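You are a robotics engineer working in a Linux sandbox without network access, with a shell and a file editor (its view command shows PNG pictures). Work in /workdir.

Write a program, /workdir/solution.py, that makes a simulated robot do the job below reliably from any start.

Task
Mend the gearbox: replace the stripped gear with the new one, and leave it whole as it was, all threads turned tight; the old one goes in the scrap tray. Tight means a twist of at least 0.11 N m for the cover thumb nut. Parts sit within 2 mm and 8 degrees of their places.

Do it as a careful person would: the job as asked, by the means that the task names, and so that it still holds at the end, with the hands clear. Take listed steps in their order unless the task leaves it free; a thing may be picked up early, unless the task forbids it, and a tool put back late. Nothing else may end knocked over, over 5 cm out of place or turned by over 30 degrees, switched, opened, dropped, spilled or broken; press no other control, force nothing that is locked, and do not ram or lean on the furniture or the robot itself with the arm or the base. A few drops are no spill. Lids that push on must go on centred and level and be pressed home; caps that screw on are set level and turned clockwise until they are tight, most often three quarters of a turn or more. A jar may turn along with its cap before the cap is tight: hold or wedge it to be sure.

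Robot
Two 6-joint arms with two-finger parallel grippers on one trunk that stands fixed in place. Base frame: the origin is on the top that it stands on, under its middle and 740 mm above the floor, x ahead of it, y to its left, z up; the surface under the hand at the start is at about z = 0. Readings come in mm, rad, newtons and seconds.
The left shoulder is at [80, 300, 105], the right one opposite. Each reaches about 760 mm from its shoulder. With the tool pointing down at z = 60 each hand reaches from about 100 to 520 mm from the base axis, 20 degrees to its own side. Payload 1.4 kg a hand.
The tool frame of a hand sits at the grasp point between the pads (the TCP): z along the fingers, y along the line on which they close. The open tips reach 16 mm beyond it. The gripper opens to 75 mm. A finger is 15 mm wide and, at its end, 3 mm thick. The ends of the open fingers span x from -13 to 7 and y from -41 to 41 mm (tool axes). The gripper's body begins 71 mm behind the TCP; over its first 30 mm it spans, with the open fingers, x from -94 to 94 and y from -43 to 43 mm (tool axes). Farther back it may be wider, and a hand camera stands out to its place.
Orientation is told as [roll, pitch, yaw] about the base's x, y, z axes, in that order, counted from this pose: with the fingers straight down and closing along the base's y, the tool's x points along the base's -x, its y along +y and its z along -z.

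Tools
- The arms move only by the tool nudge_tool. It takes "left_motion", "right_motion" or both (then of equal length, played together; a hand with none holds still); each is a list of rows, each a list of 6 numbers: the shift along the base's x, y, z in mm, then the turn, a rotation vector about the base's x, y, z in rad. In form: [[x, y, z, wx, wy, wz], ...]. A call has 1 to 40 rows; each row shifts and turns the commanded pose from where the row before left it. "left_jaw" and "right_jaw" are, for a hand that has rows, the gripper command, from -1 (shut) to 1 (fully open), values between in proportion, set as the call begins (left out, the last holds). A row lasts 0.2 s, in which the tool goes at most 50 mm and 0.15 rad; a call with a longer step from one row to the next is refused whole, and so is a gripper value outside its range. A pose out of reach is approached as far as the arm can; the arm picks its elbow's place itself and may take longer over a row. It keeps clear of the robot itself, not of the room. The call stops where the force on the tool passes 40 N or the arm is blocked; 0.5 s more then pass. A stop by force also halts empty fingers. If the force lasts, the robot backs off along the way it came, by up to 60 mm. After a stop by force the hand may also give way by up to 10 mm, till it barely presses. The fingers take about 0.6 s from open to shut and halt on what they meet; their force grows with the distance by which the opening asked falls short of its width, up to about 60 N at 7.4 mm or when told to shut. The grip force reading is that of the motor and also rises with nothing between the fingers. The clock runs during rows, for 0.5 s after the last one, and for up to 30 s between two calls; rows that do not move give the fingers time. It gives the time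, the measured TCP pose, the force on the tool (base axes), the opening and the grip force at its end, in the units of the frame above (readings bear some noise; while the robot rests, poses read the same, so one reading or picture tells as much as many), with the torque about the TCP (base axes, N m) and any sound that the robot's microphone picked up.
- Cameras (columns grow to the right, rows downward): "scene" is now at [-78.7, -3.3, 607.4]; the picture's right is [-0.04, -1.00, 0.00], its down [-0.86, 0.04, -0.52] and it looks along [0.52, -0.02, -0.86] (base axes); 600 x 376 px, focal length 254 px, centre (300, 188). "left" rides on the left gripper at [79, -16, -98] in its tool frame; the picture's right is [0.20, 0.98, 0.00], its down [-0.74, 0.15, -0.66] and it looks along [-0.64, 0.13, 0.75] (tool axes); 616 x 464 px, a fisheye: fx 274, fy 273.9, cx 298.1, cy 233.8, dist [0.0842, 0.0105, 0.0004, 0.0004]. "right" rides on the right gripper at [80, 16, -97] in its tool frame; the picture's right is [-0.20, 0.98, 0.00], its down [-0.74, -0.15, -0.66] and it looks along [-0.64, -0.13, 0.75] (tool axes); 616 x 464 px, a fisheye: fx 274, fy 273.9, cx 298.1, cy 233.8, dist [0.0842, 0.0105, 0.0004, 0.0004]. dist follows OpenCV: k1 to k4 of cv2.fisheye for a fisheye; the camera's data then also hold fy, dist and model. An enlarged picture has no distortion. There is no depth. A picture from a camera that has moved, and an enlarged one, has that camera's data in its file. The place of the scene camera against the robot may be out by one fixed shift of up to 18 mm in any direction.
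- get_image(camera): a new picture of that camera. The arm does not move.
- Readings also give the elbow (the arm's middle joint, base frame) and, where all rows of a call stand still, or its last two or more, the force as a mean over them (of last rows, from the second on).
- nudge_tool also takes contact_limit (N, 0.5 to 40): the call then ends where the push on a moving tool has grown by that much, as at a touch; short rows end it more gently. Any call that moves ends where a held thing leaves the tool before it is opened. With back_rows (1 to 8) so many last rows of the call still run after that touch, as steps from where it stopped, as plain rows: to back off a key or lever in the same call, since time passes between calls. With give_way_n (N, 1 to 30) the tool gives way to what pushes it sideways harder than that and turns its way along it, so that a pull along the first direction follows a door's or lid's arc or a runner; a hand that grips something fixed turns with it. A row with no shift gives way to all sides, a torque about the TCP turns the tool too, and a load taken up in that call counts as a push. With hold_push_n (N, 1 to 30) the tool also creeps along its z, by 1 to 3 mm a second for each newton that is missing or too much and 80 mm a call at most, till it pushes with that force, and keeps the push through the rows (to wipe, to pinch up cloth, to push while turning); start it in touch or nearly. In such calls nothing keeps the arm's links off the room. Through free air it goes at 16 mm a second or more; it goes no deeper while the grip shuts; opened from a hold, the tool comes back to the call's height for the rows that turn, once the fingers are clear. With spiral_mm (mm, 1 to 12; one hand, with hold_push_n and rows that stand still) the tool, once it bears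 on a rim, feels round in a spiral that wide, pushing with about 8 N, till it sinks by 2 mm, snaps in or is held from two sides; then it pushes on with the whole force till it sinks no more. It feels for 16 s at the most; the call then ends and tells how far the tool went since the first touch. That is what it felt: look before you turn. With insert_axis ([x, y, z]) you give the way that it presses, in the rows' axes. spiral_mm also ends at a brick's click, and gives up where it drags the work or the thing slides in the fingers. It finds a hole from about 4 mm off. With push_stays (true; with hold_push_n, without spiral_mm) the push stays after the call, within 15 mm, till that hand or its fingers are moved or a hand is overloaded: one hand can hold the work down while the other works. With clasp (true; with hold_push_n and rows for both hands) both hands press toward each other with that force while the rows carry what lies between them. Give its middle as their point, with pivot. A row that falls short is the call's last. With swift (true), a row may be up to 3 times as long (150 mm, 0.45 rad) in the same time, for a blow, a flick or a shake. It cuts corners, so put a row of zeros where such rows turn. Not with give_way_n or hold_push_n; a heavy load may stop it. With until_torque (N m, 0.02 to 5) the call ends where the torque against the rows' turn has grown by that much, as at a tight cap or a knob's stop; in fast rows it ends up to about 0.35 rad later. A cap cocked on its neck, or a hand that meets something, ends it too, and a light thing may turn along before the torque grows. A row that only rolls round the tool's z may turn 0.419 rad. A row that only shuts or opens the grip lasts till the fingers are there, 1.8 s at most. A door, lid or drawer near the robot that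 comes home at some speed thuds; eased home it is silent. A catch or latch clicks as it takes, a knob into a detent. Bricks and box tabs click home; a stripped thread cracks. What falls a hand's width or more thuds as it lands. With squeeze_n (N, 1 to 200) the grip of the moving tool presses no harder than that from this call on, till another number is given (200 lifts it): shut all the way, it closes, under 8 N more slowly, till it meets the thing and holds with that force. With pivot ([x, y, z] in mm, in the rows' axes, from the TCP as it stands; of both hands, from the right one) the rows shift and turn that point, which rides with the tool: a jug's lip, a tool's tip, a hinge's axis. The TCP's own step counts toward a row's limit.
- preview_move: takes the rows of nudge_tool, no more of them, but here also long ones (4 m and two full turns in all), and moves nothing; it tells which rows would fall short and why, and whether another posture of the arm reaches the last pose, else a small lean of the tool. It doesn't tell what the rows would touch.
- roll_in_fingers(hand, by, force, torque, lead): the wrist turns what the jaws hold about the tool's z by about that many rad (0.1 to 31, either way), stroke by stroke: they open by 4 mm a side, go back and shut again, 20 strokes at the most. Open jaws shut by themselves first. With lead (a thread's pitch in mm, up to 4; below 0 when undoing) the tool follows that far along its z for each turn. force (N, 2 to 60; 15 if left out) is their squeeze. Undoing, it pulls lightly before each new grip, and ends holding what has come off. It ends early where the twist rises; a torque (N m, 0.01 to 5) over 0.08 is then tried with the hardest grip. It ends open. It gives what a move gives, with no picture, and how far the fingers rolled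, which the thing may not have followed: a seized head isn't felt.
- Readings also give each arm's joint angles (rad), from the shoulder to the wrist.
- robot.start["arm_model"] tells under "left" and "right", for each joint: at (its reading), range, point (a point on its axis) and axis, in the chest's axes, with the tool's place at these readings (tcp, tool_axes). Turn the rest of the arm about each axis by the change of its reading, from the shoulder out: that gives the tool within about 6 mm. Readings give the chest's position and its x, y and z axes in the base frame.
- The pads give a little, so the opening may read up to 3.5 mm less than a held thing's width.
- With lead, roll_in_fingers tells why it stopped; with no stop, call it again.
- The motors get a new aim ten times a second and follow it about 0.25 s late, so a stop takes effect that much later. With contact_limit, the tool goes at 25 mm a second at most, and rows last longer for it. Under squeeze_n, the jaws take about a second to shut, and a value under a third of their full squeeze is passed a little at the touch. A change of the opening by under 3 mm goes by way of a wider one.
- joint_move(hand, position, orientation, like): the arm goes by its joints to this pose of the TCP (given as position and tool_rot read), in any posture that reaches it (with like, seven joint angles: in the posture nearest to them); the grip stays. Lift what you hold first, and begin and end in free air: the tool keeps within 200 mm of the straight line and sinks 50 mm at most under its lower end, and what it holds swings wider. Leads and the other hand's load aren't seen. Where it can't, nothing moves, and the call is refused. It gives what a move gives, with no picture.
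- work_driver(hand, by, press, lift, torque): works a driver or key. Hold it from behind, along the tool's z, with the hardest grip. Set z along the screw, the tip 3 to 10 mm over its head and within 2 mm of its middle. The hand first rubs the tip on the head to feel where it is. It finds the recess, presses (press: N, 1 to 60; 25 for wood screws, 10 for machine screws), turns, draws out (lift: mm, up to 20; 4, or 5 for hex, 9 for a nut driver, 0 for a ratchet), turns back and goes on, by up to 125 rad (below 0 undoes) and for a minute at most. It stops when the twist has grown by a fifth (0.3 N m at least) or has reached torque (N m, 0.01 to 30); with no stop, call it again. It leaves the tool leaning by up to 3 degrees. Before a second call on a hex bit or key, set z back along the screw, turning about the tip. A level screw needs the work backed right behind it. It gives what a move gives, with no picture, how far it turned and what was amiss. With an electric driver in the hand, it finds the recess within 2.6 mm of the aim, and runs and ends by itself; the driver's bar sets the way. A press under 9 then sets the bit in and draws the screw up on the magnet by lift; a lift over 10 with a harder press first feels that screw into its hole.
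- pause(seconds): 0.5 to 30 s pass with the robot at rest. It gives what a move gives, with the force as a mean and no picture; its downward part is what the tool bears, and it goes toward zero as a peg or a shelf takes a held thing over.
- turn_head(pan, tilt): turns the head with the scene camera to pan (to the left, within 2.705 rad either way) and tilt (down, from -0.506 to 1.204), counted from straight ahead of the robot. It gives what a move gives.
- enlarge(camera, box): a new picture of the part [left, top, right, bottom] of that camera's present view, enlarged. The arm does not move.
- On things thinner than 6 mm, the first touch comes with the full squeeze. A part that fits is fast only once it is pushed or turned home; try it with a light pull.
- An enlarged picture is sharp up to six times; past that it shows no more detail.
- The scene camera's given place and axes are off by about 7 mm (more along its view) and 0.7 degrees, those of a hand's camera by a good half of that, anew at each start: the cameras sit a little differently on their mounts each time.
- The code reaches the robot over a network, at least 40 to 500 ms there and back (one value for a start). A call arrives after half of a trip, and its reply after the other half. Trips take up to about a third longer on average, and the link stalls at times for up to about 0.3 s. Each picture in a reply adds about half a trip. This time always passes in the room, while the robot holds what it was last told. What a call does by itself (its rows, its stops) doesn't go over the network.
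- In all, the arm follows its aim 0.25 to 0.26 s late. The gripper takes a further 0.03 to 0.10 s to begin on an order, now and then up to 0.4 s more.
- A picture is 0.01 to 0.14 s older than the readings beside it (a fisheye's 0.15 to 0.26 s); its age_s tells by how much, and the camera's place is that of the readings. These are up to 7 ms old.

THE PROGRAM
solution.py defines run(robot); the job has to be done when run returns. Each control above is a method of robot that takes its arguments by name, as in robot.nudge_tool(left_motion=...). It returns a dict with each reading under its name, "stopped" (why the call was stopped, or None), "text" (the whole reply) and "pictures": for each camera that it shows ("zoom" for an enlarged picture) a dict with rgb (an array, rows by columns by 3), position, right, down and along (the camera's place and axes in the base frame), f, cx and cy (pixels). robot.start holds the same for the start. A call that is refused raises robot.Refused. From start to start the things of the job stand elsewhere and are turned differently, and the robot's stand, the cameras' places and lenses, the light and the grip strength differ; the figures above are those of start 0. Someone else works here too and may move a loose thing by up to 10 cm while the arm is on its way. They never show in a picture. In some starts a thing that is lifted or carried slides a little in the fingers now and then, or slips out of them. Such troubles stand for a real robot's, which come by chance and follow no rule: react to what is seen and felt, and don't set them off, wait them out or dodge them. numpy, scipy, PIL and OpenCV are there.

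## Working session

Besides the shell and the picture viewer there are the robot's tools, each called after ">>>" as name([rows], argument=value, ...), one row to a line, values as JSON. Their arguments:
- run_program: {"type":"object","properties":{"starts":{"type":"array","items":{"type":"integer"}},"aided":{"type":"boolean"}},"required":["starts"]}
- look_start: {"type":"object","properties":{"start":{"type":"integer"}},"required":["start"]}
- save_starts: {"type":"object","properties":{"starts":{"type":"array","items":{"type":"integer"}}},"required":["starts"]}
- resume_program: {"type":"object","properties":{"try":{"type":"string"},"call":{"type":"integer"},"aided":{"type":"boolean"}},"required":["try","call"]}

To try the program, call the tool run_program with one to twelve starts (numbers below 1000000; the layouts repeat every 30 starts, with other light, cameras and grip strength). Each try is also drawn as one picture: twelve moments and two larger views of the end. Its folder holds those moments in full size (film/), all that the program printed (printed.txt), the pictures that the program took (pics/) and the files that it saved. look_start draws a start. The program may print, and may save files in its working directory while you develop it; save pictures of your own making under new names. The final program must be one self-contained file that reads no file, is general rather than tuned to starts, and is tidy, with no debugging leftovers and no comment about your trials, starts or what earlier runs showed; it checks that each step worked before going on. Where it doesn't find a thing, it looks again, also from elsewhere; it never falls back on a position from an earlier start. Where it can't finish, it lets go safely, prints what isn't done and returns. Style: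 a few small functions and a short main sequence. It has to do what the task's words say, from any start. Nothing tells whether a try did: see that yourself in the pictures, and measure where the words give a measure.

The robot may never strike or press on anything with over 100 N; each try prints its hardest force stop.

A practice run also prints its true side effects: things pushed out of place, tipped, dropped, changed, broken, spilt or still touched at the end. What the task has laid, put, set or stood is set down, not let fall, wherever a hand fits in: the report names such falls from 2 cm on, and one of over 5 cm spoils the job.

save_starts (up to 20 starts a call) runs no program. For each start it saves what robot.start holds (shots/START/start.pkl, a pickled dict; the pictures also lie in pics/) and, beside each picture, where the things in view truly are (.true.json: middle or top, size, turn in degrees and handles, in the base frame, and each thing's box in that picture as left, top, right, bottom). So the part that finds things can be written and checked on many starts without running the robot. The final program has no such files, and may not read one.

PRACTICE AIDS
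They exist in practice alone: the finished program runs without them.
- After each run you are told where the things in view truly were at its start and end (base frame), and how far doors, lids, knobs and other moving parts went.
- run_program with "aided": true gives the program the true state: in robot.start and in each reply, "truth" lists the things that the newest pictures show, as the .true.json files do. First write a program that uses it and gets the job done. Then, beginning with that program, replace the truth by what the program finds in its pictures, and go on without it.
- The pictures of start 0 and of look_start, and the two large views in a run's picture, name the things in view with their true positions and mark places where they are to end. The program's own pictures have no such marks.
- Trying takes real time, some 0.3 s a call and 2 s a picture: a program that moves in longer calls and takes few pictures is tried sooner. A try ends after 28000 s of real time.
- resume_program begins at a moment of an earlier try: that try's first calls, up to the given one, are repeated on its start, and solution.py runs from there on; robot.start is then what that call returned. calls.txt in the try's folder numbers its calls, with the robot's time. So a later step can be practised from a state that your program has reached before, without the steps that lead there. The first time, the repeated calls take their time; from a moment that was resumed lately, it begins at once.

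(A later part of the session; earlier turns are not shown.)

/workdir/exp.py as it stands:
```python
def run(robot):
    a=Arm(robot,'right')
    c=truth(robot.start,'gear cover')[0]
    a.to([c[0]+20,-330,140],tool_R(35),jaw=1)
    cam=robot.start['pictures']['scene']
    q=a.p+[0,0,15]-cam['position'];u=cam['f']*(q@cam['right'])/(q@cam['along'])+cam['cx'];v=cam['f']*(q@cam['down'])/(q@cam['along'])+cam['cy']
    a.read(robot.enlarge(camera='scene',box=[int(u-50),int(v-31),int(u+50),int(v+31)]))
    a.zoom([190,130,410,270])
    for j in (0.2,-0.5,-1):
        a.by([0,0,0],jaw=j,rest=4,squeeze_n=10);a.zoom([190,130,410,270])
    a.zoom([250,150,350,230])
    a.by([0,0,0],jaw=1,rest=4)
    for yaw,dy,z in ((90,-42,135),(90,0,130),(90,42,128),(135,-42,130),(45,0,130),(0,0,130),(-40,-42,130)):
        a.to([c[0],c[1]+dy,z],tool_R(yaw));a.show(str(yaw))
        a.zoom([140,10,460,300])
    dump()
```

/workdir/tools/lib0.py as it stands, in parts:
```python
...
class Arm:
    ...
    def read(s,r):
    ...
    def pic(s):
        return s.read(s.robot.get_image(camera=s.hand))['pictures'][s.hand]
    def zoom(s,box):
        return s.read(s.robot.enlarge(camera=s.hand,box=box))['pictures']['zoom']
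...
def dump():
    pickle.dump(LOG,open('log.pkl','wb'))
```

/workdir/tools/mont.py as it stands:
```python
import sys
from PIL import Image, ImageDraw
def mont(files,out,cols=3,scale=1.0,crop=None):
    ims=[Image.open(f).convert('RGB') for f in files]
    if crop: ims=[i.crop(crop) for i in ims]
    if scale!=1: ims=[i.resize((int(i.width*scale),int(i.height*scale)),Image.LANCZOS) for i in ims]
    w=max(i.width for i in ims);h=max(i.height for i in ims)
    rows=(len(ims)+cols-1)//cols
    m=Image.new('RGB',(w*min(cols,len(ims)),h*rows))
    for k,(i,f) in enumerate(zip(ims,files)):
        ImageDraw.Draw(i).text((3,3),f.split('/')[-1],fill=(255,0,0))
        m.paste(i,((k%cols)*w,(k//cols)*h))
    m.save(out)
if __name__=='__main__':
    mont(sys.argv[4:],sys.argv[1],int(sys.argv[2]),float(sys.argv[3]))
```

>>> run_program(starts=[7,1,3,4], aided=true)

```text
start 7: the program ran to its end; ended at 38 s after 25 calls; force stops 0; side effects: none; picture: runs/008_start7/film.png
truly, at the start (base frame, mm): new gear middle [459.0, 27.0, 7.0], turned -96.0 degrees; steel output gear middle [337.0, -228.0, 73.0], turned -90.0 degrees; gear cover middle [337.0, -208.0, 64.0], turned -90.0 degrees; cover thumb nut middle [337.0, -166.0, 87.0], turned -90.0 degrees; cover thumb nut middle [337.0, -250.0, 87.0], turned -90.0 degrees; scrap tray top [381.0, -353.0, 4.0], turned 18.0 degrees; white signal plug middle [415.0, 279.0, 5.0], turned -90.0 degrees; red signal plug middle [415.0, 325.0, 5.0], turned -90.0 degrees; white signal plug middle [415.0, 235.0, 5.0], turned -90.0 degrees; scrap tray middle [381.0, -353.0, 11.0], turned 18.0 degrees; white signal lead middle [314.0, 257.0, 2.0]; yellow signal plug middle [415.0, 189.0, 5.0], turned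 -90.0 degrees; yellow signal plug middle [415.0, 145.0, 5.0], turned -90.0 degrees; yellow signal lead middle [314.0, 167.0, 2.0]; servo leaflet middle [606.0, -213.0, 133.0], turned -89.0 degrees; wiring chart middle [646.0, 392.0, 133.0], turned -90.0 degrees
truly, at the end (base frame, mm): new gear middle [459.0, 27.0, 7.0], turned -96.0 degrees; steel output gear middle [337.0, -228.0, 73.0], turned -90.0 degrees; gear cover middle [337.0, -208.0, 64.0], turned -90.0 degrees; cover thumb nut middle [337.0, -166.0, 87.0], turned -90.0 degrees; cover thumb nut middle [337.0, -250.0, 87.0], turned -90.0 degrees; scrap tray top [381.0, -353.0, 4.0], turned 18.0 degrees; white signal plug middle [415.0, 279.0, 5.0], turned -90.0 degrees; red signal plug middle [415.0, 325.0, 5.0], turned -90.0 degrees; white signal plug middle [415.0, 235.0, 5.0], turned -90.0 degrees; white signal lead middle [314.0, 257.0, 2.0]; yellow signal plug middle [415.0, 189.0, 5.0], turned -90.0 degrees; scrap tray middle [381.0, -353.0, 11.0], turned 18.0 degrees; yellow signal plug middle [415.0, 145.0, 5.0], turned -90.0 degrees; yellow signal lead middle [314.0, 167.0, 2.0]; spare gear block middle [397.0, -48.0, 12.0], turned -90.0 degrees; wiring chart middle [646.0, 392.0, 133.0], turned -90.0 degrees
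90 t 20.2 [ 338.4 -252.2  136. ] [ 0.  -0.4 89.5] F [5.6 1.2 1.8] T [0.02, 0.02, -0.05] gap 74.7 0.1  
90 t 22.3 [ 331.4 -209.9  129.4] [ 0.46  0.   90.47] F [-3.7 -2.4 -2. ] T [0.01, 0.09, 0.02] gap 74.7 0.0  
90 t 24.4 [ 339.3 -165.6  130. ] [-0.69 -0.11 90.18] F [-3.5 -3.2 -2.8] T [0.07, 0.06, 0.04] gap 74.7 0.1  
135 t 27.4 [ 342.9 -246.4  129.2] [ -0.11   0.52 134.59] F [3.6 2.1 1.9] T [-0.03, -0.03, -0.04] gap 74.7 0.0  
45 t 31.8 [ 332.  -209.8  130.5] [-0.29 -0.4  45.95] F [-4.5 -1.3 -2.6] T [0.04, 0.0, 0.08] gap 74.7 0.0  
0 t 34.8 [ 338.6 -208.7  130.1] [ 0.11 -0.11  0.23] F [-4.4  0.3 -2.1] T [-0.07, -0.04, 0.04] gap 74.7 0.1  
-40 t 37.7 [ 339.6 -249.5  129.4] [ -0.63   0.52 -39.99] F [4.5 0.9 1.8] T [-0.01, 0.05, 0.05] gap 74.7 0.0

start 1: the program ran to its end; ended at 33 s after 25 calls; force stops 0; side effects: none; picture: runs/008_start1/film.png
truly, at the start (base frame, mm): new gear middle [325.0, -281.0, 7.0], turned -87.0 degrees; gear cover middle [237.0, -208.0, 64.0], turned -90.0 degrees; cover thumb nut middle [237.0, -166.0, 87.0], turned -90.0 degrees; cover thumb nut middle [237.0, -250.0, 87.0], turned -90.0 degrees; scrap tray top [349.0, -167.0, 4.0], turned -25.0 degrees; white signal plug middle [315.0, 279.0, 5.0], turned -90.0 degrees; servo leaflet middle [535.0, -262.0, 133.0], turned -92.0 degrees; red signal plug middle [315.0, 325.0, 5.0], turned -90.0 degrees; white signal plug middle [315.0, 235.0, 5.0], turned -90.0 degrees; yellow signal plug middle [315.0, 189.0, 5.0], turned -90.0 degrees; wiring chart middle [546.0, 392.0, 133.0], turned -90.0 degrees; scrap tray middle [349.0, -167.0, 11.0], turned -25.0 degrees; yellow signal plug middle [315.0, 145.0, 5.0], turned -90.0 degrees; white signal lead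 middle [214.0, 257.0, 2.0]; yellow signal lead middle [214.0, 167.0, 2.0]; spare gear block middle [297.0, -48.0, 12.0], turned -90.0 degrees
truly, at the end (base frame, mm): new gear middle [325.0, -281.0, 7.0], turned -87.0 degrees; steel output gear middle [237.0, -228.0, 73.0], turned -90.0 degrees; gear cover middle [237.0, -208.0, 64.0], turned -90.0 degrees; cover thumb nut middle [237.0, -166.0, 87.0], turned -90.0 degrees; cover thumb nut middle [237.0, -250.0, 87.0], turned -90.0 degrees; scrap tray top [349.0, -167.0, 4.0], turned -25.0 degrees; white signal plug middle [315.0, 279.0, 5.0], turned -90.0 degrees; red signal plug middle [315.0, 325.0, 5.0], turned -90.0 degrees; white signal plug middle [315.0, 235.0, 5.0], turned -90.0 degrees; yellow signal plug middle [315.0, 189.0, 5.0], turned -90.0 degrees; wiring chart middle [546.0, 392.0, 133.0], turned -90.0 degrees; scrap tray middle [349.0, -167.0, 11.0], turned -25.0 degrees; yellow signal plug middle [315.0, 145.0, 5.0], turned -90.0 degrees; white signal lead middle [214.0, 257.0, 2.0]; spare gear block middle [297.0, -48.0, 12.0], turned -90.0 degrees; yellow signal lead middle [214.0, 167.0, 2.0]
90 t 17.5 [ 234.8 -249.3  134.6] [-0.06 -0.17 89.32] F [-1.7  0.5  0.2] T [0.03, -0.05, -0.04] gap 74.4 0.0  
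90 t 19.1 [ 233.3 -210.6  128.5] [ 0.52  0.4  90.58] F [-0.5 -3.5 -2.3] T [0.05, 0.07, 0.06] gap 74.4 0.1  
90 t 20.8 [ 236.2 -167.7  129.1] [ 0.29  0.   90.18] F [-1.4 -2.7 -2.7] T [-0.01, 0.06, 0.06] gap 74.4 0.1  
135 t 23.4 [ 244.  -245.3  131.6] [ -1.09   0.29 134.59] F [0.2 3.  1.2] T [-0.01, -0.05, -0.07] gap 74.4 0.1  
45 t 27.4 [ 229.9 -210.   127.8] [ 0.4   0.52 45.78] F [-5.  -1.9 -2.5] T [0.04, 0.05, 0.07] gap 74.4 0.1  
0 t 30.0 [ 238.1 -206.8  129.8] [ 0.   -0.34 -0.17] F [-1.1  0.7 -1.3] T [-0.03, 0.03, 0.03] gap 74.4 0.0  
-40 t 32.4 [ 242.5 -250.1  131.2] [  0.29  -0.97 -39.88] F [3.6 0.4 2. ] T [-0.01, -0.02, 0.07] gap 74.4 0.2

start 3: the program ran to its end; ended at 34 s after 25 calls; force stops 0; side effects: none; picture: runs/008_start3/film.png
truly, at the start (base frame, mm): new gear middle [289.0, -66.0, 7.0], turned 175.0 degrees; steel output gear middle [337.0, -178.0, 73.0], turned -90.0 degrees; gear cover middle [337.0, -158.0, 64.0], turned -90.0 degrees; cover thumb nut middle [337.0, -116.0, 87.0], turned -90.0 degrees; cover thumb nut middle [337.0, -200.0, 87.0], turned -90.0 degrees; scrap tray top [457.0, -172.0, 4.0], turned -163.0 degrees; white signal plug middle [415.0, 285.0, 5.0], turned -90.0 degrees; white signal plug middle [415.0, 329.0, 5.0], turned -90.0 degrees; yellow signal plug middle [415.0, 239.0, 5.0], turned -90.0 degrees; red signal plug middle [415.0, 375.0, 5.0], turned -90.0 degrees; white signal lead middle [314.0, 307.0, 2.0]; yellow signal plug middle [415.0, 195.0, 5.0], turned -90.0 degrees; yellow signal lead middle [314.0, 217.0, 2.0]; scrap tray middle [457.0, -172.0, 11.0], turned -163.0 degrees; servo leaflet middle [636.0, -209.0, 133.0], turned -90.0 degrees; wiring chart middle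 [646.0, 442.0, 133.0], turned -90.0 degrees
truly, at the end (base frame, mm): new gear middle [289.0, -66.0, 7.0], turned 175.0 degrees; steel output gear middle [337.0, -178.0, 73.0], turned -90.0 degrees; gear cover middle [337.0, -158.0, 64.0], turned -90.0 degrees; cover thumb nut middle [337.0, -116.0, 87.0], turned -90.0 degrees; cover thumb nut middle [337.0, -200.0, 87.0], turned -90.0 degrees; scrap tray top [457.0, -172.0, 4.0], turned -163.0 degrees; white signal plug middle [415.0, 285.0, 5.0], turned -90.0 degrees; white signal plug middle [415.0, 329.0, 5.0], turned -90.0 degrees; yellow signal plug middle [415.0, 239.0, 5.0], turned -90.0 degrees; red signal plug middle [415.0, 375.0, 5.0], turned -90.0 degrees; white signal lead middle [314.0, 307.0, 2.0]; yellow signal plug middle [415.0, 195.0, 5.0], turned -90.0 degrees; yellow signal lead middle [314.0, 217.0, 2.0]; scrap tray middle [457.0, -172.0, 11.0], turned -163.0 degrees; spare gear block middle [397.0, 2.0, 12.0], turned -90.0 degrees; wiring chart middle [646.0, 442.0, 133.0], turned -90.0 degrees
90 t 18.5 [ 336.1 -201.6  135.3] [ 0.46 -0.11 89.38] F [2.8 0.5 2.3] T [-0.01, 0.08, -0.07] gap 74.9 0.1  
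90 t 20.2 [ 333.6 -159.3  131.3] [-0.17 -0.11 90.99] F [-4.9 -4.8 -3.4] T [0.03, 0.08, 0.12] gap 74.9 0.0  
90 t 22.0 [ 340.1 -113.9  128.7] [-0.69 -0.63 90.13] F [-3.4 -4.2 -2.1] T [0.07, 0.0, 0.06] gap 74.9 0.0  
135 t 24.8 [ 337.2 -196.9  128.4] [  0.52   0.   134.07] F [4.1 2.8 1.1] T [0.03, 0.04, -0.04] gap 74.9 0.1  
45 t 28.7 [ 336.4 -159.5  131.2] [-0.4   0.29 46.12] F [-4.2 -1.4 -1.9] T [0.04, -0.08, 0.06] gap 74.9 0.1  
0 t 31.4 [ 338.6 -159.2  128.8] [-0.4   0.52  0.17] F [2.6 1.4 1.9] T [-0.05, 0.06, 0.07] gap 74.9 0.1  
-40 t 33.9 [ 337.1 -200.   128.9] [ -0.17   0.   -40.39] F [4.9 1.5 1.9] T [-0.03, 0.01, 0.01] gap 74.9 0.1

start 4: the program ran to its end; ended at 33 s after 25 calls; force stops 0; side effects: none; picture: runs/008_start4/film.png
truly, at the start (base frame, mm): new gear middle [411.0, -67.0, 7.0], turned -128.0 degrees; steel output gear middle [337.0, -128.0, 73.0], turned -90.0 degrees; gear cover middle [337.0, -108.0, 64.0], turned -90.0 degrees; cover thumb nut middle [337.0, -66.0, 87.0], turned -90.0 degrees; cover thumb nut middle [337.0, -150.0, 87.0], turned -90.0 degrees; scrap tray top [186.0, -146.0, 4.0], turned 87.0 degrees; yellow signal plug middle [415.0, 289.0, 5.0], turned -90.0 degrees; white signal plug middle [415.0, 335.0, 5.0], turned -90.0 degrees; yellow signal plug middle [415.0, 245.0, 5.0], turned -90.0 degrees; white signal plug middle [415.0, 379.0, 5.0], turned -90.0 degrees; yellow signal lead middle [314.0, 267.0, 2.0]; white signal lead middle [314.0, 357.0, 2.0]; red signal plug middle [415.0, 425.0, 5.0], turned -90.0 degrees; servo leaflet middle [590.0, -200.0, 133.0], turned -93.0 degrees; spare gear block middle [397.0, 52.0, 12.0], turned -90.0 degrees; scrap tray middle [186.0,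 -146.0, 11.0], turned 87.0 degrees
truly, at the end (base frame, mm): new gear middle [411.0, -67.0, 7.0], turned -128.0 degrees; steel output gear middle [337.0, -128.0, 73.0], turned -90.0 degrees; gear cover middle [337.0, -108.0, 64.0], turned -90.0 degrees; cover thumb nut middle [337.0, -66.0, 87.0], turned -90.0 degrees; cover thumb nut middle [337.0, -150.0, 87.0], turned -90.0 degrees; scrap tray top [186.0, -146.0, 4.0], turned 87.0 degrees; yellow signal plug middle [415.0, 289.0, 5.0], turned -90.0 degrees; white signal plug middle [415.0, 335.0, 5.0], turned -90.0 degrees; yellow signal plug middle [415.0, 245.0, 5.0], turned -90.0 degrees; white signal plug middle [415.0, 379.0, 5.0], turned -90.0 degrees; yellow signal lead middle [314.0, 267.0, 2.0]; white signal lead middle [314.0, 357.0, 2.0]; red signal plug middle [415.0, 425.0, 5.0], turned -90.0 degrees; scrap tray middle [186.0, -146.0, 11.0], turned 87.0 degrees; spare gear block middle [397.0, 52.0, 12.0], turned -90.0 degrees; servo leaflet middle [590.0, -200.0, 133.0], turned -93.0 degrees
90 t 17.8 [ 331.4 -152.1  137.1] [ 0.17 -0.8  89.73] F [-4.7 -2.6 -2.4] T [0.05, 0.0, -0.04] gap 75.0 0.0  
90 t 19.4 [ 339.2 -108.   131.3] [-0.23  0.17 90.7 ] F [-6.9 -6.4 -3.6] T [0.08, 0.01, 0.1] gap 75.0 0.0  
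90 t 20.9 [338.6 -65.7 128.3] [-0.11  0.17 90.18] F [-4.  -5.9 -2.5] T [0.04, -0.03, 0.07] gap 75.0 0.2  
135 t 23.5 [ 337.8 -144.6  124.5] [  0.4    0.29 134.59] F [2.5 2.8 1.4] T [0.04, 0.02, -0.09] gap 75.0 0.1  
45 t 27.6 [ 334.4 -112.   131.7] [-0.29 -0.11 45.78] F [-7.4 -6.  -4.7] T [0.02, -0.06, 0.08] gap 75.0 0.0  
0 t 30.1 [ 338.7 -107.3  128.1] [-0.52  0.52 -0.23] F [1.  1.5 0.4] T [-0.04, 0.0, 0.05] gap 75.0 0.1  
-40 t 32.5 [ 336.2 -149.2  131.3] [  0.    -0.4  -39.76] F [4.2 2.2 1.2] T [-0.02, 0.02, 0.05] gap 75.0 0.0
```

```bash
cd /workdir; f() { ls runs/008_start$1/pics/*zoom.png; }; python3 tools/mont.py view/a.png 4 0.7 $(f 7 | sed -n '1p;2p;4p;6p') $(f 7 | sed -n '7p;9p') $(f 1 | sed -n '7p;9p') $(f 3 | sed -n '7p;9p') $(f 4 | sed -n '7p;9p')
```

```text
(no output)
```

View /workdir/view/a.png

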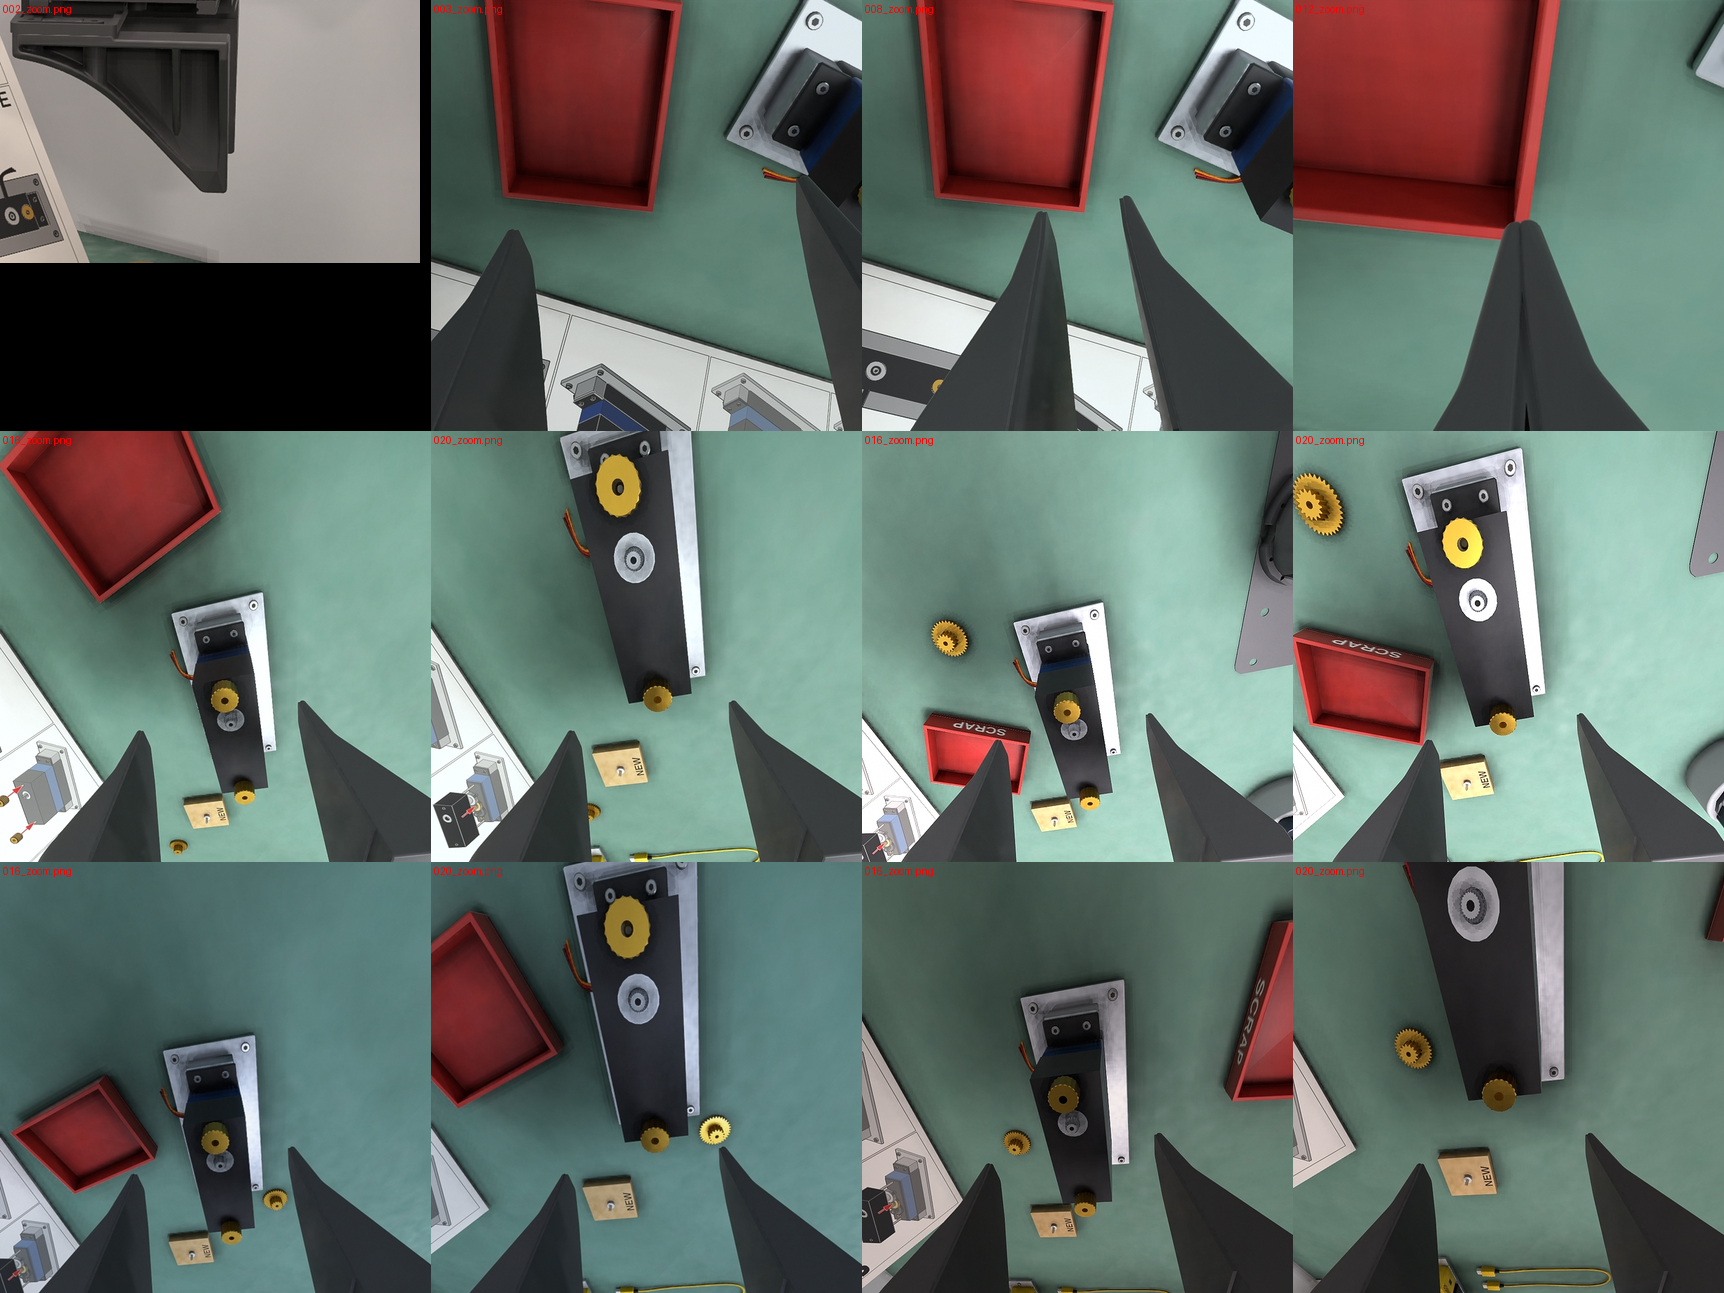

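```bash
cd /workdir; mkdir -p src; cat > src/10_geometry.py <<'E'
import cv2
import numpy as np
from scipy.spatial.transform import Rotation

# ---------------------------------------------------------------- poses (4 x 4, mm and rad)

X, Y, Z = np.eye(3)
DOWN = np.diag([-1.0, 1.0, -1.0])
LEVER = 100.0                                   # mm that weigh as much as one rad


def pose(position=(0, 0, 0), axes=np.eye(3)):
    T = np.eye(4)
    T[:3, :3], T[:3, 3] = axes, position
    return T


def turn(vector):
    return Rotation.from_rotvec(vector).as_matrix()


def twist(six):
    return pose(six[:3], turn(six[3:]))


def inverse(T):
    return pose(-T[:3, :3].T @ T[:3, 3], T[:3, :3].T)


def carry(T, points):
    return np.asarray(points, float) @ T[:3, :3].T + T[:3, 3]


def step_between(A, B):
    """Shift and rotation vector, in the outer frame, that take pose A to pose B."""
    return np.r_[B[:3, 3] - A[:3, 3], Rotation.from_matrix(B[:3, :3] @ A[:3, :3].T).as_rotvec()]


def stepped(T, six):
    return pose(T[:3, 3] + six[:3], turn(six[3:]) @ T[:3, :3])


def unit(v):
    v = np.asarray(v, float)
    return v / np.maximum(np.linalg.norm(v, axis=-1, keepdims=True), 1e-9)


def length(v):
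    return np.linalg.norm(v, axis=-1)


def yaw_of(T):
    return np.arctan2(-T[0, 1], T[1, 1])


def tilt_of(T):
    return np.arccos(np.clip(T[2, 2], -1, 1))


def wrapped(angle, period=2 * np.pi):
    return (angle + period / 2) % period - period / 2

E
cat > src/20_vision.py <<'E'

# ---------------------------------------------------------------- pictures and edge fitting

# Mixes of red, green and blue that rise from the inside of an outline to its outside.
DARK, BRIGHT = np.full(3, 1 / 3), np.full(3, -1 / 3)
NOT_GREEN, BRASS, BLUE = np.array([-1.0, 1, 0]), np.array([-0.7, 0, 0.7]), np.array([1.0, 0, -1])


class Picture:
    """A camera's picture; `read` is the camera's pose as the robot reads it."""

    def __init__(self, data):
        self.rgb = np.asarray(data["rgb"], np.float32)
        axes = Rotation.from_matrix(np.column_stack([data["right"], data["down"], data["along"]]))
        self.read = pose(data["position"], axes.as_matrix())
        self.focal = np.array([data["f"], data.get("fy", data["f"])])
        self.centre = np.array([data["cx"], data["cy"]]) - 0.5
        self.dist = data["dist"] if data.get("model") == "fisheye" else None
        self.size = np.array(self.rgb.shape[1::-1])

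    def bent(self, angle):
        return angle * np.polyval([*self.dist[::-1], 1], angle ** 2)

    def pixel(self, q):
        """Pixels of points given in the camera's frame."""
        q = np.asarray(q, float)
        if self.dist is None:
            return q[..., :2] / np.maximum(q[..., 2:], 1e-3) * self.focal + self.centre
        angle = np.arctan2(length(q[..., :2]), q[..., 2])
        return unit(q[..., :2]) * self.bent(angle)[..., None] * self.focal + self.centre

    def ray(self, pixel):
        """Unit rays, in the camera's frame, through pixels."""
        flat = (np.asarray(pixel, float) - self.centre) / self.focal
        angle = np.arctan(length(flat))
        if self.dist is not None:
            angles = np.linspace(0, 1.8, 400)
            angle = np.interp(length(flat), self.bent(angles), angles)
        return np.concatenate([unit(flat) * np.sin(angle)[..., None], np.cos(angle)[..., None]], -1)

    def holds(self, pixel, margin=2):
        return np.all((pixel >= margin) & (pixel < self.size - 1 - margin), -1)

    def sample(self, pixel, image=None):
        """Interpolated values at pixels."""
        image = self.rgb if image is None else image
        flat = np.asarray(pixel, np.float32).reshape(-1, 2)
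        grid = np.resize(flat, (len(flat) // 1024 + 1, 1024, 2))
        values = cv2.remap(image, grid, None, cv2.INTER_LINEAR, borderMode=cv2.BORDER_REPLICATE)
        return values.reshape(-1, *image.shape[2:])[:len(flat)].reshape(*np.shape(pixel)[:-1], *image.shape[2:])


def edges(points, tangents, outward, mix):
    """Edge samples as rows: point, tangent, outward direction, colour mix."""
    return np.hstack(np.broadcast_arrays(points, tangents, outward, mix)).astype(float)


def line(a, b, outward, mix, spacing=2.5):
    a, b = np.asarray(a, float), np.asarray(b, float)
    count = max(2, int(length(b - a) / spacing))
    share = (np.arange(count)[:, None] + 0.5) / count
    return edges(a + share * (b - a), unit(b - a), outward, mix)


def circle(centre, radius, mix, count=24):
    angle = np.arange(count) * 2 * np.pi / count
    radial = np.column_stack([np.cos(angle), np.sin(angle), 0 * angle])
    return edges(np.add(centre, radius * radial), np.cross(Z, radial), radial, mix)


def rectangle(half_x, half_y, z, mix, spacing=2.5):
    sides = []
    for s in (-1, 1):
        sides.append(line((s * half_x, 1.5 - half_y, z), (s * half_x, half_y - 1.5, z), s * X, mix, spacing))
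        sides.append(line((1.5 - half_x, s * half_y, z), (half_x - 1.5, s * half_y, z), s * Y, mix, spacing))
    return np.vstack(sides)


def box_contour(half_x, half_y, low, high, eye, mix):
    """The upper and upright edges that bound a box as seen from `eye`."""
    top = rectangle(half_x, half_y, high, mix)
    parts = [top[np.sum((eye - top[:, :3]) * top[:, 6:9], 1) < 0]]
    for sx in (-1, 1):
        for sy in (-1, 1):
            if (sx * eye[0] > half_x) != (sy * eye[1] > half_y):
                x, y = sx * half_x, sy * half_y
                parts.append(line((x, y, low + 1), (x, y, high - 1), unit((sx, sy, 0)), mix))
    return np.vstack(parts)


def flanks(centre, radius, low, high, eye, mix, spacing=1.5):
    """The two lines that bound an upright cylinder as seen from `eye`."""
    side = unit(np.cross(Z, np.r_[eye[:2] - centre[:2], 0] + 1e-6))
    feet = [np.r_[centre[:2], 0] + s * radius * side for s in (-1, 1)]
    return np.vstack([line(f + low * Z, f + high * Z, s * side, mix, spacing) for f, s in zip(feet, (-1, 1))])


def behind_box(points, eye, low, high):
    """Which points an axis-aligned box hides from `eye`."""
    way = eye - points + 1e-9
    near, far = np.sort([(low - points) / way, (high - points) / way], 0)
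    enter, leave = np.maximum(near.max(1), 0), np.minimum(far.min(1), 1)
    return (leave - enter) * length(way) > 0.6


def find_edges(picture, T, rows, reach):
    """Search across each edge sample. Returns pixels, normals, offsets to the best edge, strengths."""
    at = picture.pixel(carry(T, rows[:, :3]))
    along = unit(picture.pixel(carry(T, rows[:, :3] + 0.1 * rows[:, 3:6])) - at)
    out = picture.pixel(carry(T, rows[:, :3] + 0.1 * rows[:, 6:9])) - at
    normal = along[:, ::-1] * (1, -1)
    normal *= np.where(np.sum(normal * out, 1) < 0, -1, 1)[:, None]
    steps = np.arange(-reach - 1, reach + 1.1, 0.5)
    grid = at[:, None] + steps[:, None] * normal[:, None]
    colour = sum(picture.sample(grid + k * along[:, None]) for k in (-1, 0, 1)) / 3
    profile = np.einsum("nsc,nc->ns", colour, rows[:, 9:])
    rise = profile[:, 4:] - profile[:, :-4]
    offsets = steps[2:-2]
    peak = (rise[:, 1:-1] >= rise[:, :-2]) & (rise[:, 1:-1] > rise[:, 2:])
    merit = np.where(peak, np.sqrt(np.maximum(rise[:, 1:-1], 0)) * np.exp(-0.5 * (offsets[1:-1] / reach) ** 2), 0)
    index, best = np.arange(len(rows)), merit.argmax(1) + 1
    before, here, after = (rise[index, best + k] for k in (-1, 0, 1))
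    fine = np.clip(0.25 * (before - after) / np.minimum(before - 2 * here + after, -1e-6), -0.25, 0.25)
    return at, normal, offsets[best] + fine, np.where(merit.max(1) > 0, here, 0)


def fit_outline(picture, T, outline, spread, reaches=(6, 4, 2.5, 2, 1.5), hidden=None):
    """Refine the pose T of a thing in the camera's frame, so that its outline lies on the picture's edges.

    `outline(eye)` gives the edge samples; `spread` is how far T may be off, in the thing's own axes;
    `hidden` masks pixels that show something else. Returns the pose and the share of matched samples.
    """
    spread, total, share = np.asarray(spread, float), np.zeros(6), 0.0
    for reach in reaches:
        rows = outline(inverse(T)[:3, 3])
        at = picture.pixel(carry(T, rows[:, :3]))
        seen = picture.holds(at, 3)
        if hidden is not None:
            seen &= picture.sample(at, hidden) == 0
        rows = rows[seen]
        if len(rows) < 8:
            return T, 0.0
        at, normal, offset, strength = find_edges(picture, T, rows, reach)
        slopes = np.column_stack([np.sum((picture.pixel(carry(T @ twist(1e-4 * e), rows[:, :3])) - at) * normal, 1)
                                  for e in np.eye(6)]) / 1e-4 * spread
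        trust, change = np.clip((strength - 4) / 12, 0, 1), np.zeros(6)
        for width in (reach, 0.5 * reach, 0.35 * reach, 0.35 * reach):
            weight = trust / (1 + ((offset - slopes @ change) / width) ** 2) ** 2 / (0.5 * reach) ** 2
            change = np.linalg.solve(slopes.T * weight @ slopes + np.eye(6), slopes.T * weight @ offset - total)
        total += change
        T = T @ twist(change * spread)
        share = np.mean(trust * (np.abs(offset - slopes @ change) < 1.0))
    return T, share

E
cat > tools/dev.py <<'E'
import glob, json, pickle, os, sys
import numpy as np, cv2
np.set_printoptions(precision=2,suppress=True,linewidth=220)
def load_src(g, upto='99'):
    for f in sorted(glob.glob('/workdir/src/*.py')):
        if os.path.basename(f)[:2]<=upto: exec(compile(open(f).read(),f,'exec'),g)
def loadpic(png):
    d=json.load(open(png[:-4]+'.json'));d['rgb']=cv2.imread(png)[...,::-1].copy();return d
def draw(pic,uvs,scale=2,crop=None):
    im=cv2.resize(pic.rgb[...,::-1].astype(np.uint8),None,fx=scale,fy=scale,interpolation=cv2.INTER_CUBIC)
    cols=[(0,0,255),(255,0,255),(0,255,255),(255,255,0),(0,255,0)]
    for k,uv in enumerate(uvs):
        for p in (np.asarray(uv).reshape(-1,2)+.5)*scale-.5:
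            if np.all(np.abs(p)<1e4): cv2.circle(im,(int(p[0]*16),int(p[1]*16)),16,cols[k%5],-1,cv2.LINE_AA,4)
    if crop is not None: im=im[int(crop[1]*scale):int(crop[3]*scale),int(crop[0]*scale):int(crop[2]*scale)]
    return im
def grid(ims,cols,out='/workdir/view/a.png'):
    h=max(i.shape[0] for i in ims);w=max(i.shape[1] for i in ims);rows=(len(ims)+cols-1)//cols
    m=np.zeros((h*rows,w*min(cols,len(ims)),3),np.uint8)
    for k,i in enumerate(ims): m[k//cols*h:k//cols*h+i.shape[0],k%cols*w:k%cols*w+i.shape[1]]=i
    cv2.imwrite(out,m)
def label(im,t):
    im=np.ascontiguousarray(im);cv2.putText(im,t,(4,16),0,.5,(0,0,255),1,cv2.LINE_AA);return im
E
cat > tools/m1.py <<'E'
import sys;sys.path.insert(0,'tools')
from dev import *
load_src(globals(),'20')
P=dict(pu=35,pv=75,pz=3,su=27.5,sv=68.5,sz=6,fu=10,fv=58.5,fz=29,cz=80.5,gu=17,gv=64,gz=26,bu=19,bv=49,rr=8,sr=1.6,fr=3,hr=1.4,b0=30,b1=46.5,nz=94)
def outline(eye,P=P):
    g=type('o',(),P)
    r=[rectangle(g.pu,g.pv,g.pz,NOT_GREEN), box_contour(19,49,47,g.cz,eye,DARK),circle((0,-20,g.cz),g.rr,BRIGHT),rectangle(g.gu,g.gv,g.gz,DARK)]
    b=rectangle(g.bu,g.bv,g.pz,DARK);r.append(b[np.abs(b[:,6])>.5])
    for a in(-1,1):
        r.append(circle((0,42*a,g.nz),2,-BRASS,8))
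        for b in(-1,1):
            r+=[circle((a*g.su,b*g.sv,g.sz),g.sr,DARK,8),circle((a*g.fu,b*g.fv,g.fz),g.hr,DARK,8),circle((a*g.fu,b*g.fv,g.fz),g.fr,BRIGHT,8)]
    r+=[rectangle(19,49,g.b0,-BLUE),rectangle(19,49,g.b1,BLUE)]
    r=np.vstack(r)
    return r
def vis(r,eye):
    h=behind_box(r[:,:3],eye,np.array([-19,-49,3]),np.array([19,49,80.4]))|behind_box(r[:,:3],eye,np.array([-17,-64,3]),np.array([17,64,25.5]))
    for a in(-1,1): h|=behind_box(r[:,:3],eye,np.array([-8,42*a-8,81]),np.array([8,42*a+8,93.5]))
    return ~h
def out2(eye):
    r=outline(eye);return r[vis(r,eye)]
if __name__=='__main__':
    ims=[]
    for n,e in (('064',[6.74,-0.12,-0.24,0.27,0.04,0.13]),('067',[4.87,6.13,0.3,-0.07,-0.22,-0.55]),('051',[-0.83,10.27,0.99,-0.49,-0.15,-0.03])):
        p=Picture(loadpic(f'runs/006_start0/pics/{n}_zoom.png'))
        e=np.array(e);e[3:]/=57.3
        T=inverse(stepped(p.read,e))@pose((337,-108,0))
        T,sh=fit_outline(p,T,out2,[5,5,5,.05,.05,.05])
        print(sh)
        ims.append(draw(p,[p.pixel(carry(T,out2(inverse(T)[:3,3])[:,:3]))],2.2,{'064':(80,60,480,370),'067':(80,0,480,370),'051':(60,0,460,370)}[n]))
    grid(ims,2)
E
python3 tools/m1.py
```

```text
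0.5702325871719938
0.5476514529867141
0.5298699815927603
```

View /workdir/view/a.png

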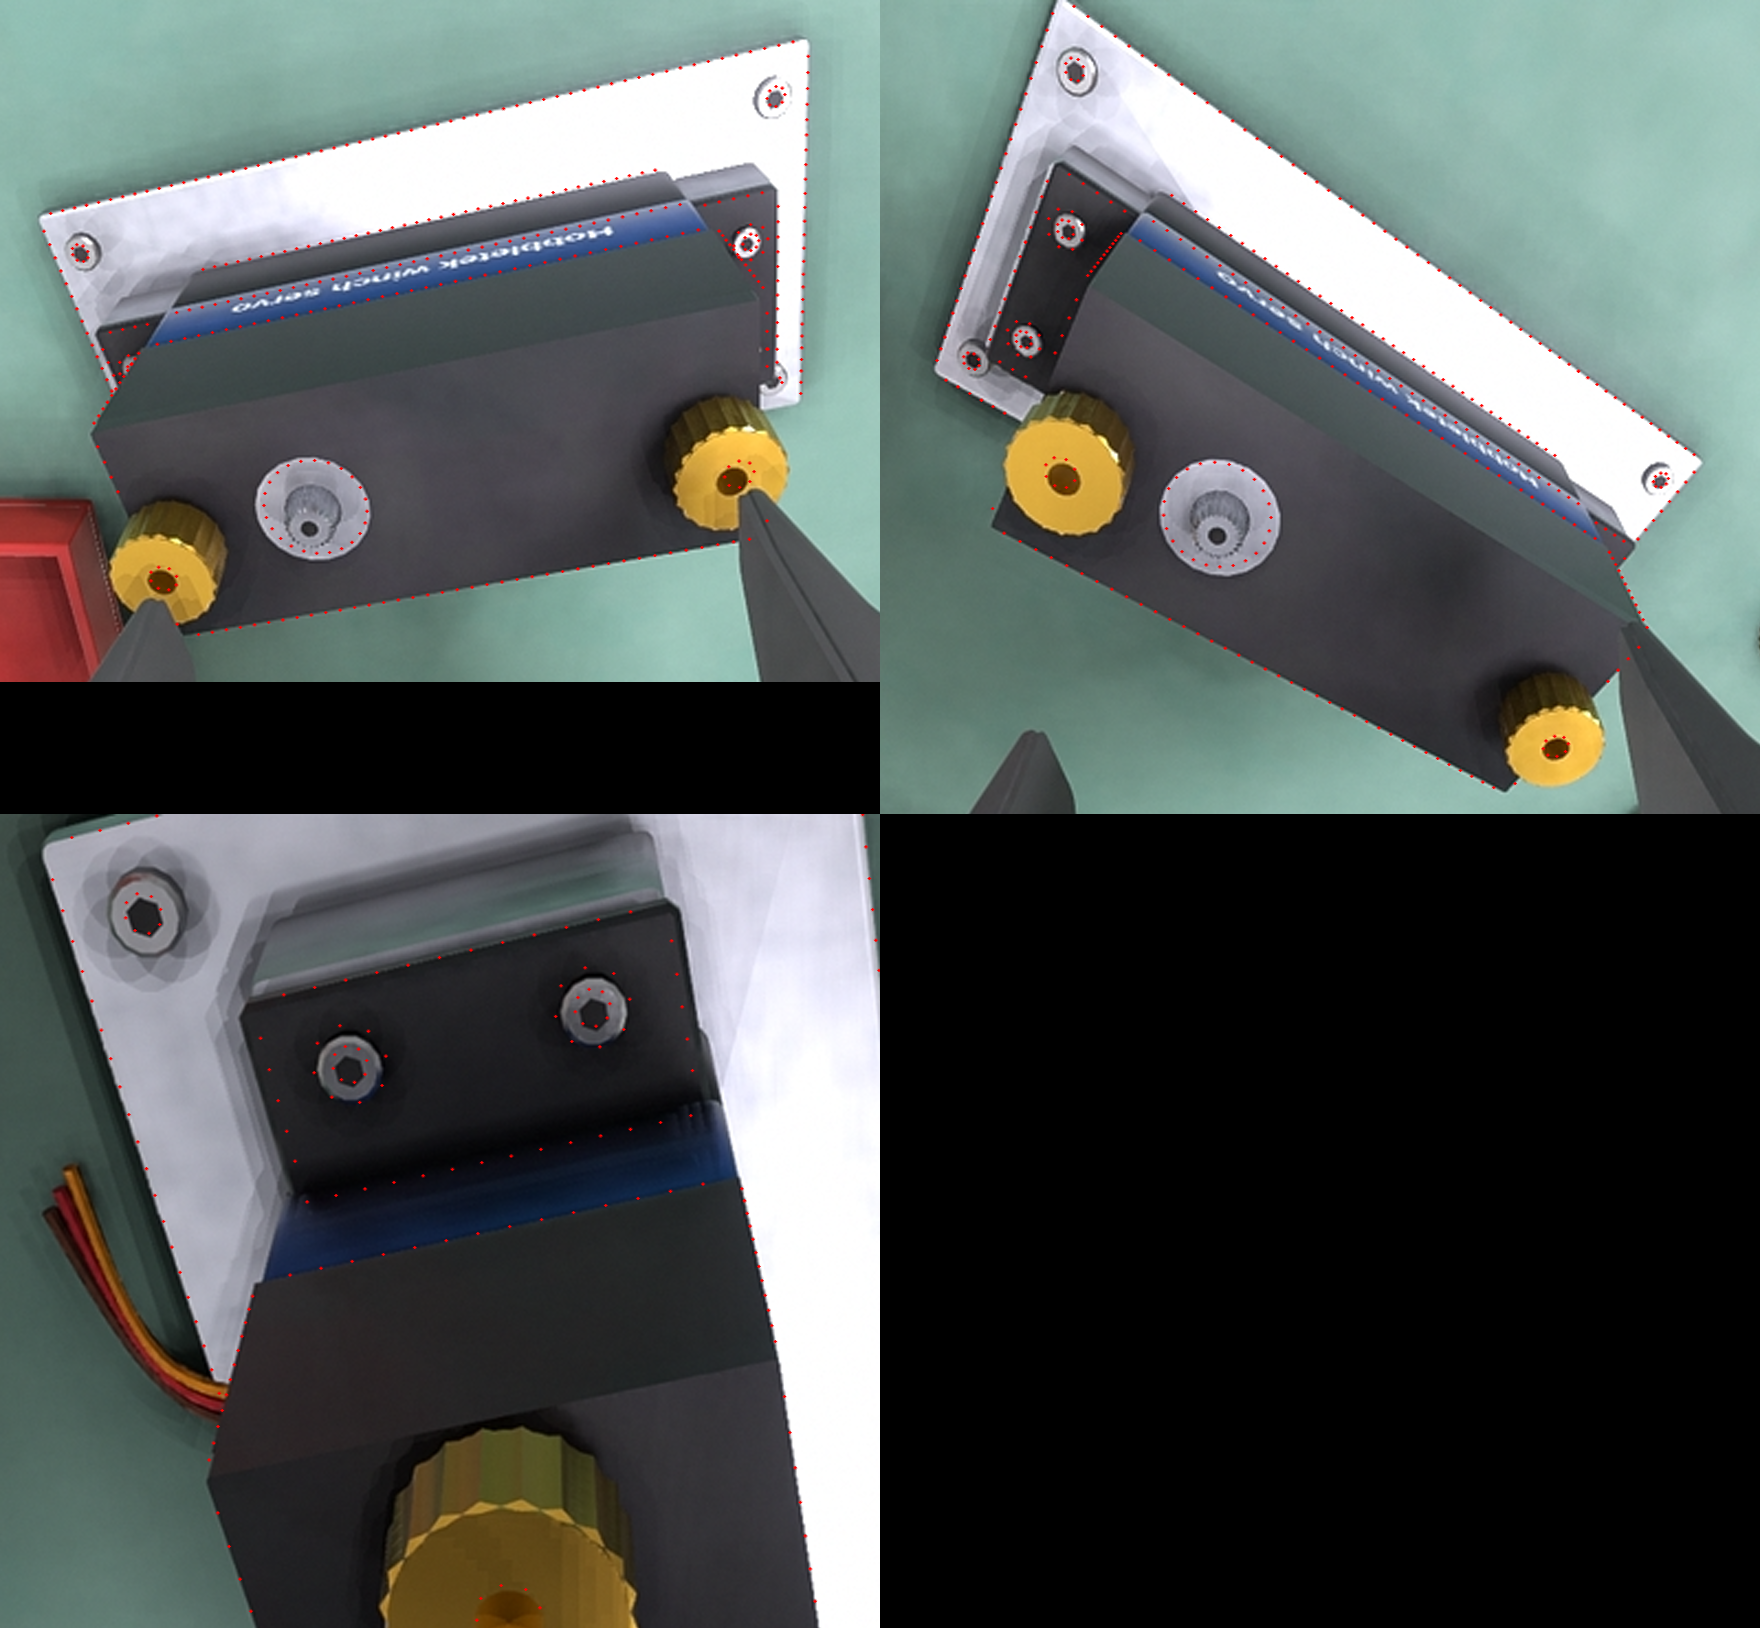

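```bash
cd /workdir; cat > tools/m2.py <<'E'
import sys;sys.path.insert(0,'tools')
from m1 import *
from scipy.optimize import least_squares
def brass_blobs(p):
    r,g,b=cv2.GaussianBlur(p.rgb,(0,0),.8).transpose(2,0,1)+1
    m=((b<.58*g)&(g>.55*r)&(g<1.1*r)&(r>35)).astype(np.uint8)
    n,lab,st,c=cv2.connectedComponentsWithStats(m)
    return [(c[i],st[i,4]) for i in range(1,n) if st[i,4]>60]
def lock(p,guess):
    bl=brass_blobs(p);best=(None,0)
    rays=[p.read[:3,:3]@p.ray(c) for c,a in bl];eye=p.read[:3,3]
    for i,a in enumerate(rays):
        for j,b in enumerate(rays):
            if i==j or a[2]>-.2 or b[2]>-.2: continue
            d=b/-b[2]-a/-a[2];h=84/length(d)
            if abs(eye[2]-h-90)>40 or d[1]<.9*length(d): continue
            mid=eye+h*(a/-a[2]+b/-b[2])/2
            if length(mid[:2]-guess[:2])>50: continue
            for tx in(-.07,0,.07):
                for ty in(-.07,0,.07):
                    T=inverse(p.read)@pose(mid,turn(Z*np.arctan2(-d[0],d[1]))@turn([tx,ty,0]))@pose((0,0,-91))
                    r=fit_outline(p,T,out2,[9,9,6,.08,.08,.05],(14,10,6,4,2.5,2))
                    if r[1]>best[1]:best=r
    return best
if __name__=='__main__':
    out=[]
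    for s,c in((7,(337,-208,0)),(1,(237,-208,0)),(3,(337,-158,0)),(4,(337,-108,0))):
        for f in sorted(glob.glob(f'runs/008_start{s}/pics/*zoom.png'))[6:]:
            p=Picture(loadpic(f));T,sh=lock(p,np.array(c))
            if T is None: print(s,f[-12:],'none');continue
            e=step_between(p.read,pose(c)@inverse(T));e[3:]*=57.3
            print(s,f[-12:],round(sh,2),e)
            if sh>.35: out.append((f,T))
    pickle.dump(out,open('view/locks.pkl','wb'))
E
time python3 tools/m2.py
```

```text
7 016_zoom.png 0.66 [ 2.92  5.12  4.62 -1.39 -1.36  0.05]
7 018_zoom.png 0.53 [ 2.38  5.59  3.31 -1.13 -1.83  0.14]
7 020_zoom.png 0.58 [ 1.96  5.49  2.84 -0.74 -1.97  0.13]
7 023_zoom.png 0.35 [-0.74 10.2   6.11 -1.59 -1.5   0.51]
7 025_zoom.png 0.4 [ 5.49  5.23  1.44 -1.99 -1.01  0.32]
7 028_zoom.png 0.46 [ 4.36 -4.82 -2.13 -1.03 -0.72  0.75]
7 030_zoom.png 0.46 [-2.87 -2.09 -3.7  -2.32 -1.15  0.56]
1 016_zoom.png 0.66 [ 2.23 -6.25  3.39 -0.06  1.51  1.01]
1 018_zoom.png 0.66 [ 2.83 -6.21  3.81 -0.46  1.62  1.08]
1 020_zoom.png 0.67 [ 2.97 -6.84  3.39 -0.65  1.64  1.1 ]
1 023_zoom.png 0.48 [ 4.31 -1.29  1.59 -0.61  1.1   1.49]
1 025_zoom.png 0.54 [ 0.62 -5.58  5.54  0.05  2.03  1.41]
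1 028_zoom.png 0.55 [-0.3  -4.62  6.66  0.85  2.39  1.42]
1 030_zoom.png 0.58 [-2.12  0.32  6.56  1.29  1.6   1.43]
3 016_zoom.png 0.55 [ 5.32 -0.12  1.08 -1.24 -0.71  3.35]
3 018_zoom.png 0.49 [ 5.01 -0.15  0.57 -1.03 -0.93  3.37]
3 020_zoom.png 0.46 [ 5.26 -0.56  0.25 -0.85 -1.03  3.4 ]
3 023_zoom.png 0.33 [ 3.66  8.41  1.89 -1.5  -1.36  3.84]
3 025_zoom.png 0.39 [ 4.42  0.17  0.07 -1.74  0.31  3.53]
3 028_zoom.png 0.44 [-0.06 -6.27 -1.48 -0.29  0.91  3.95]
3 030_zoom.png 0.45 [-6.35 -1.2  -2.91 -0.6   0.38  3.79]
4 016_zoom.png 0.5 [-5.82 21.59 -7.55  1.4  -6.02  2.94]
4 018_zoom.png 0.47 [-7.49 22.17 -9.29  2.07 -5.83  3.06]
4 020_zoom.png none
4 023_zoom.png 0.46 [-15.1   26.88   2.35   1.48  -6.57   3.34]
4 025_zoom.png 0.45 [ -1.23  16.91 -14.6    1.64  -5.07   3.42]
4 028_zoom.png 0.48 [ -4.78   6.63 -14.63   1.96  -5.61   3.38]
4 030_zoom.png 0.48 [ -9.75  -1.44 -10.62   1.73  -6.32   3.62]
real	0m27.503s
user	0m27.492s
sys	0m0.183s
```

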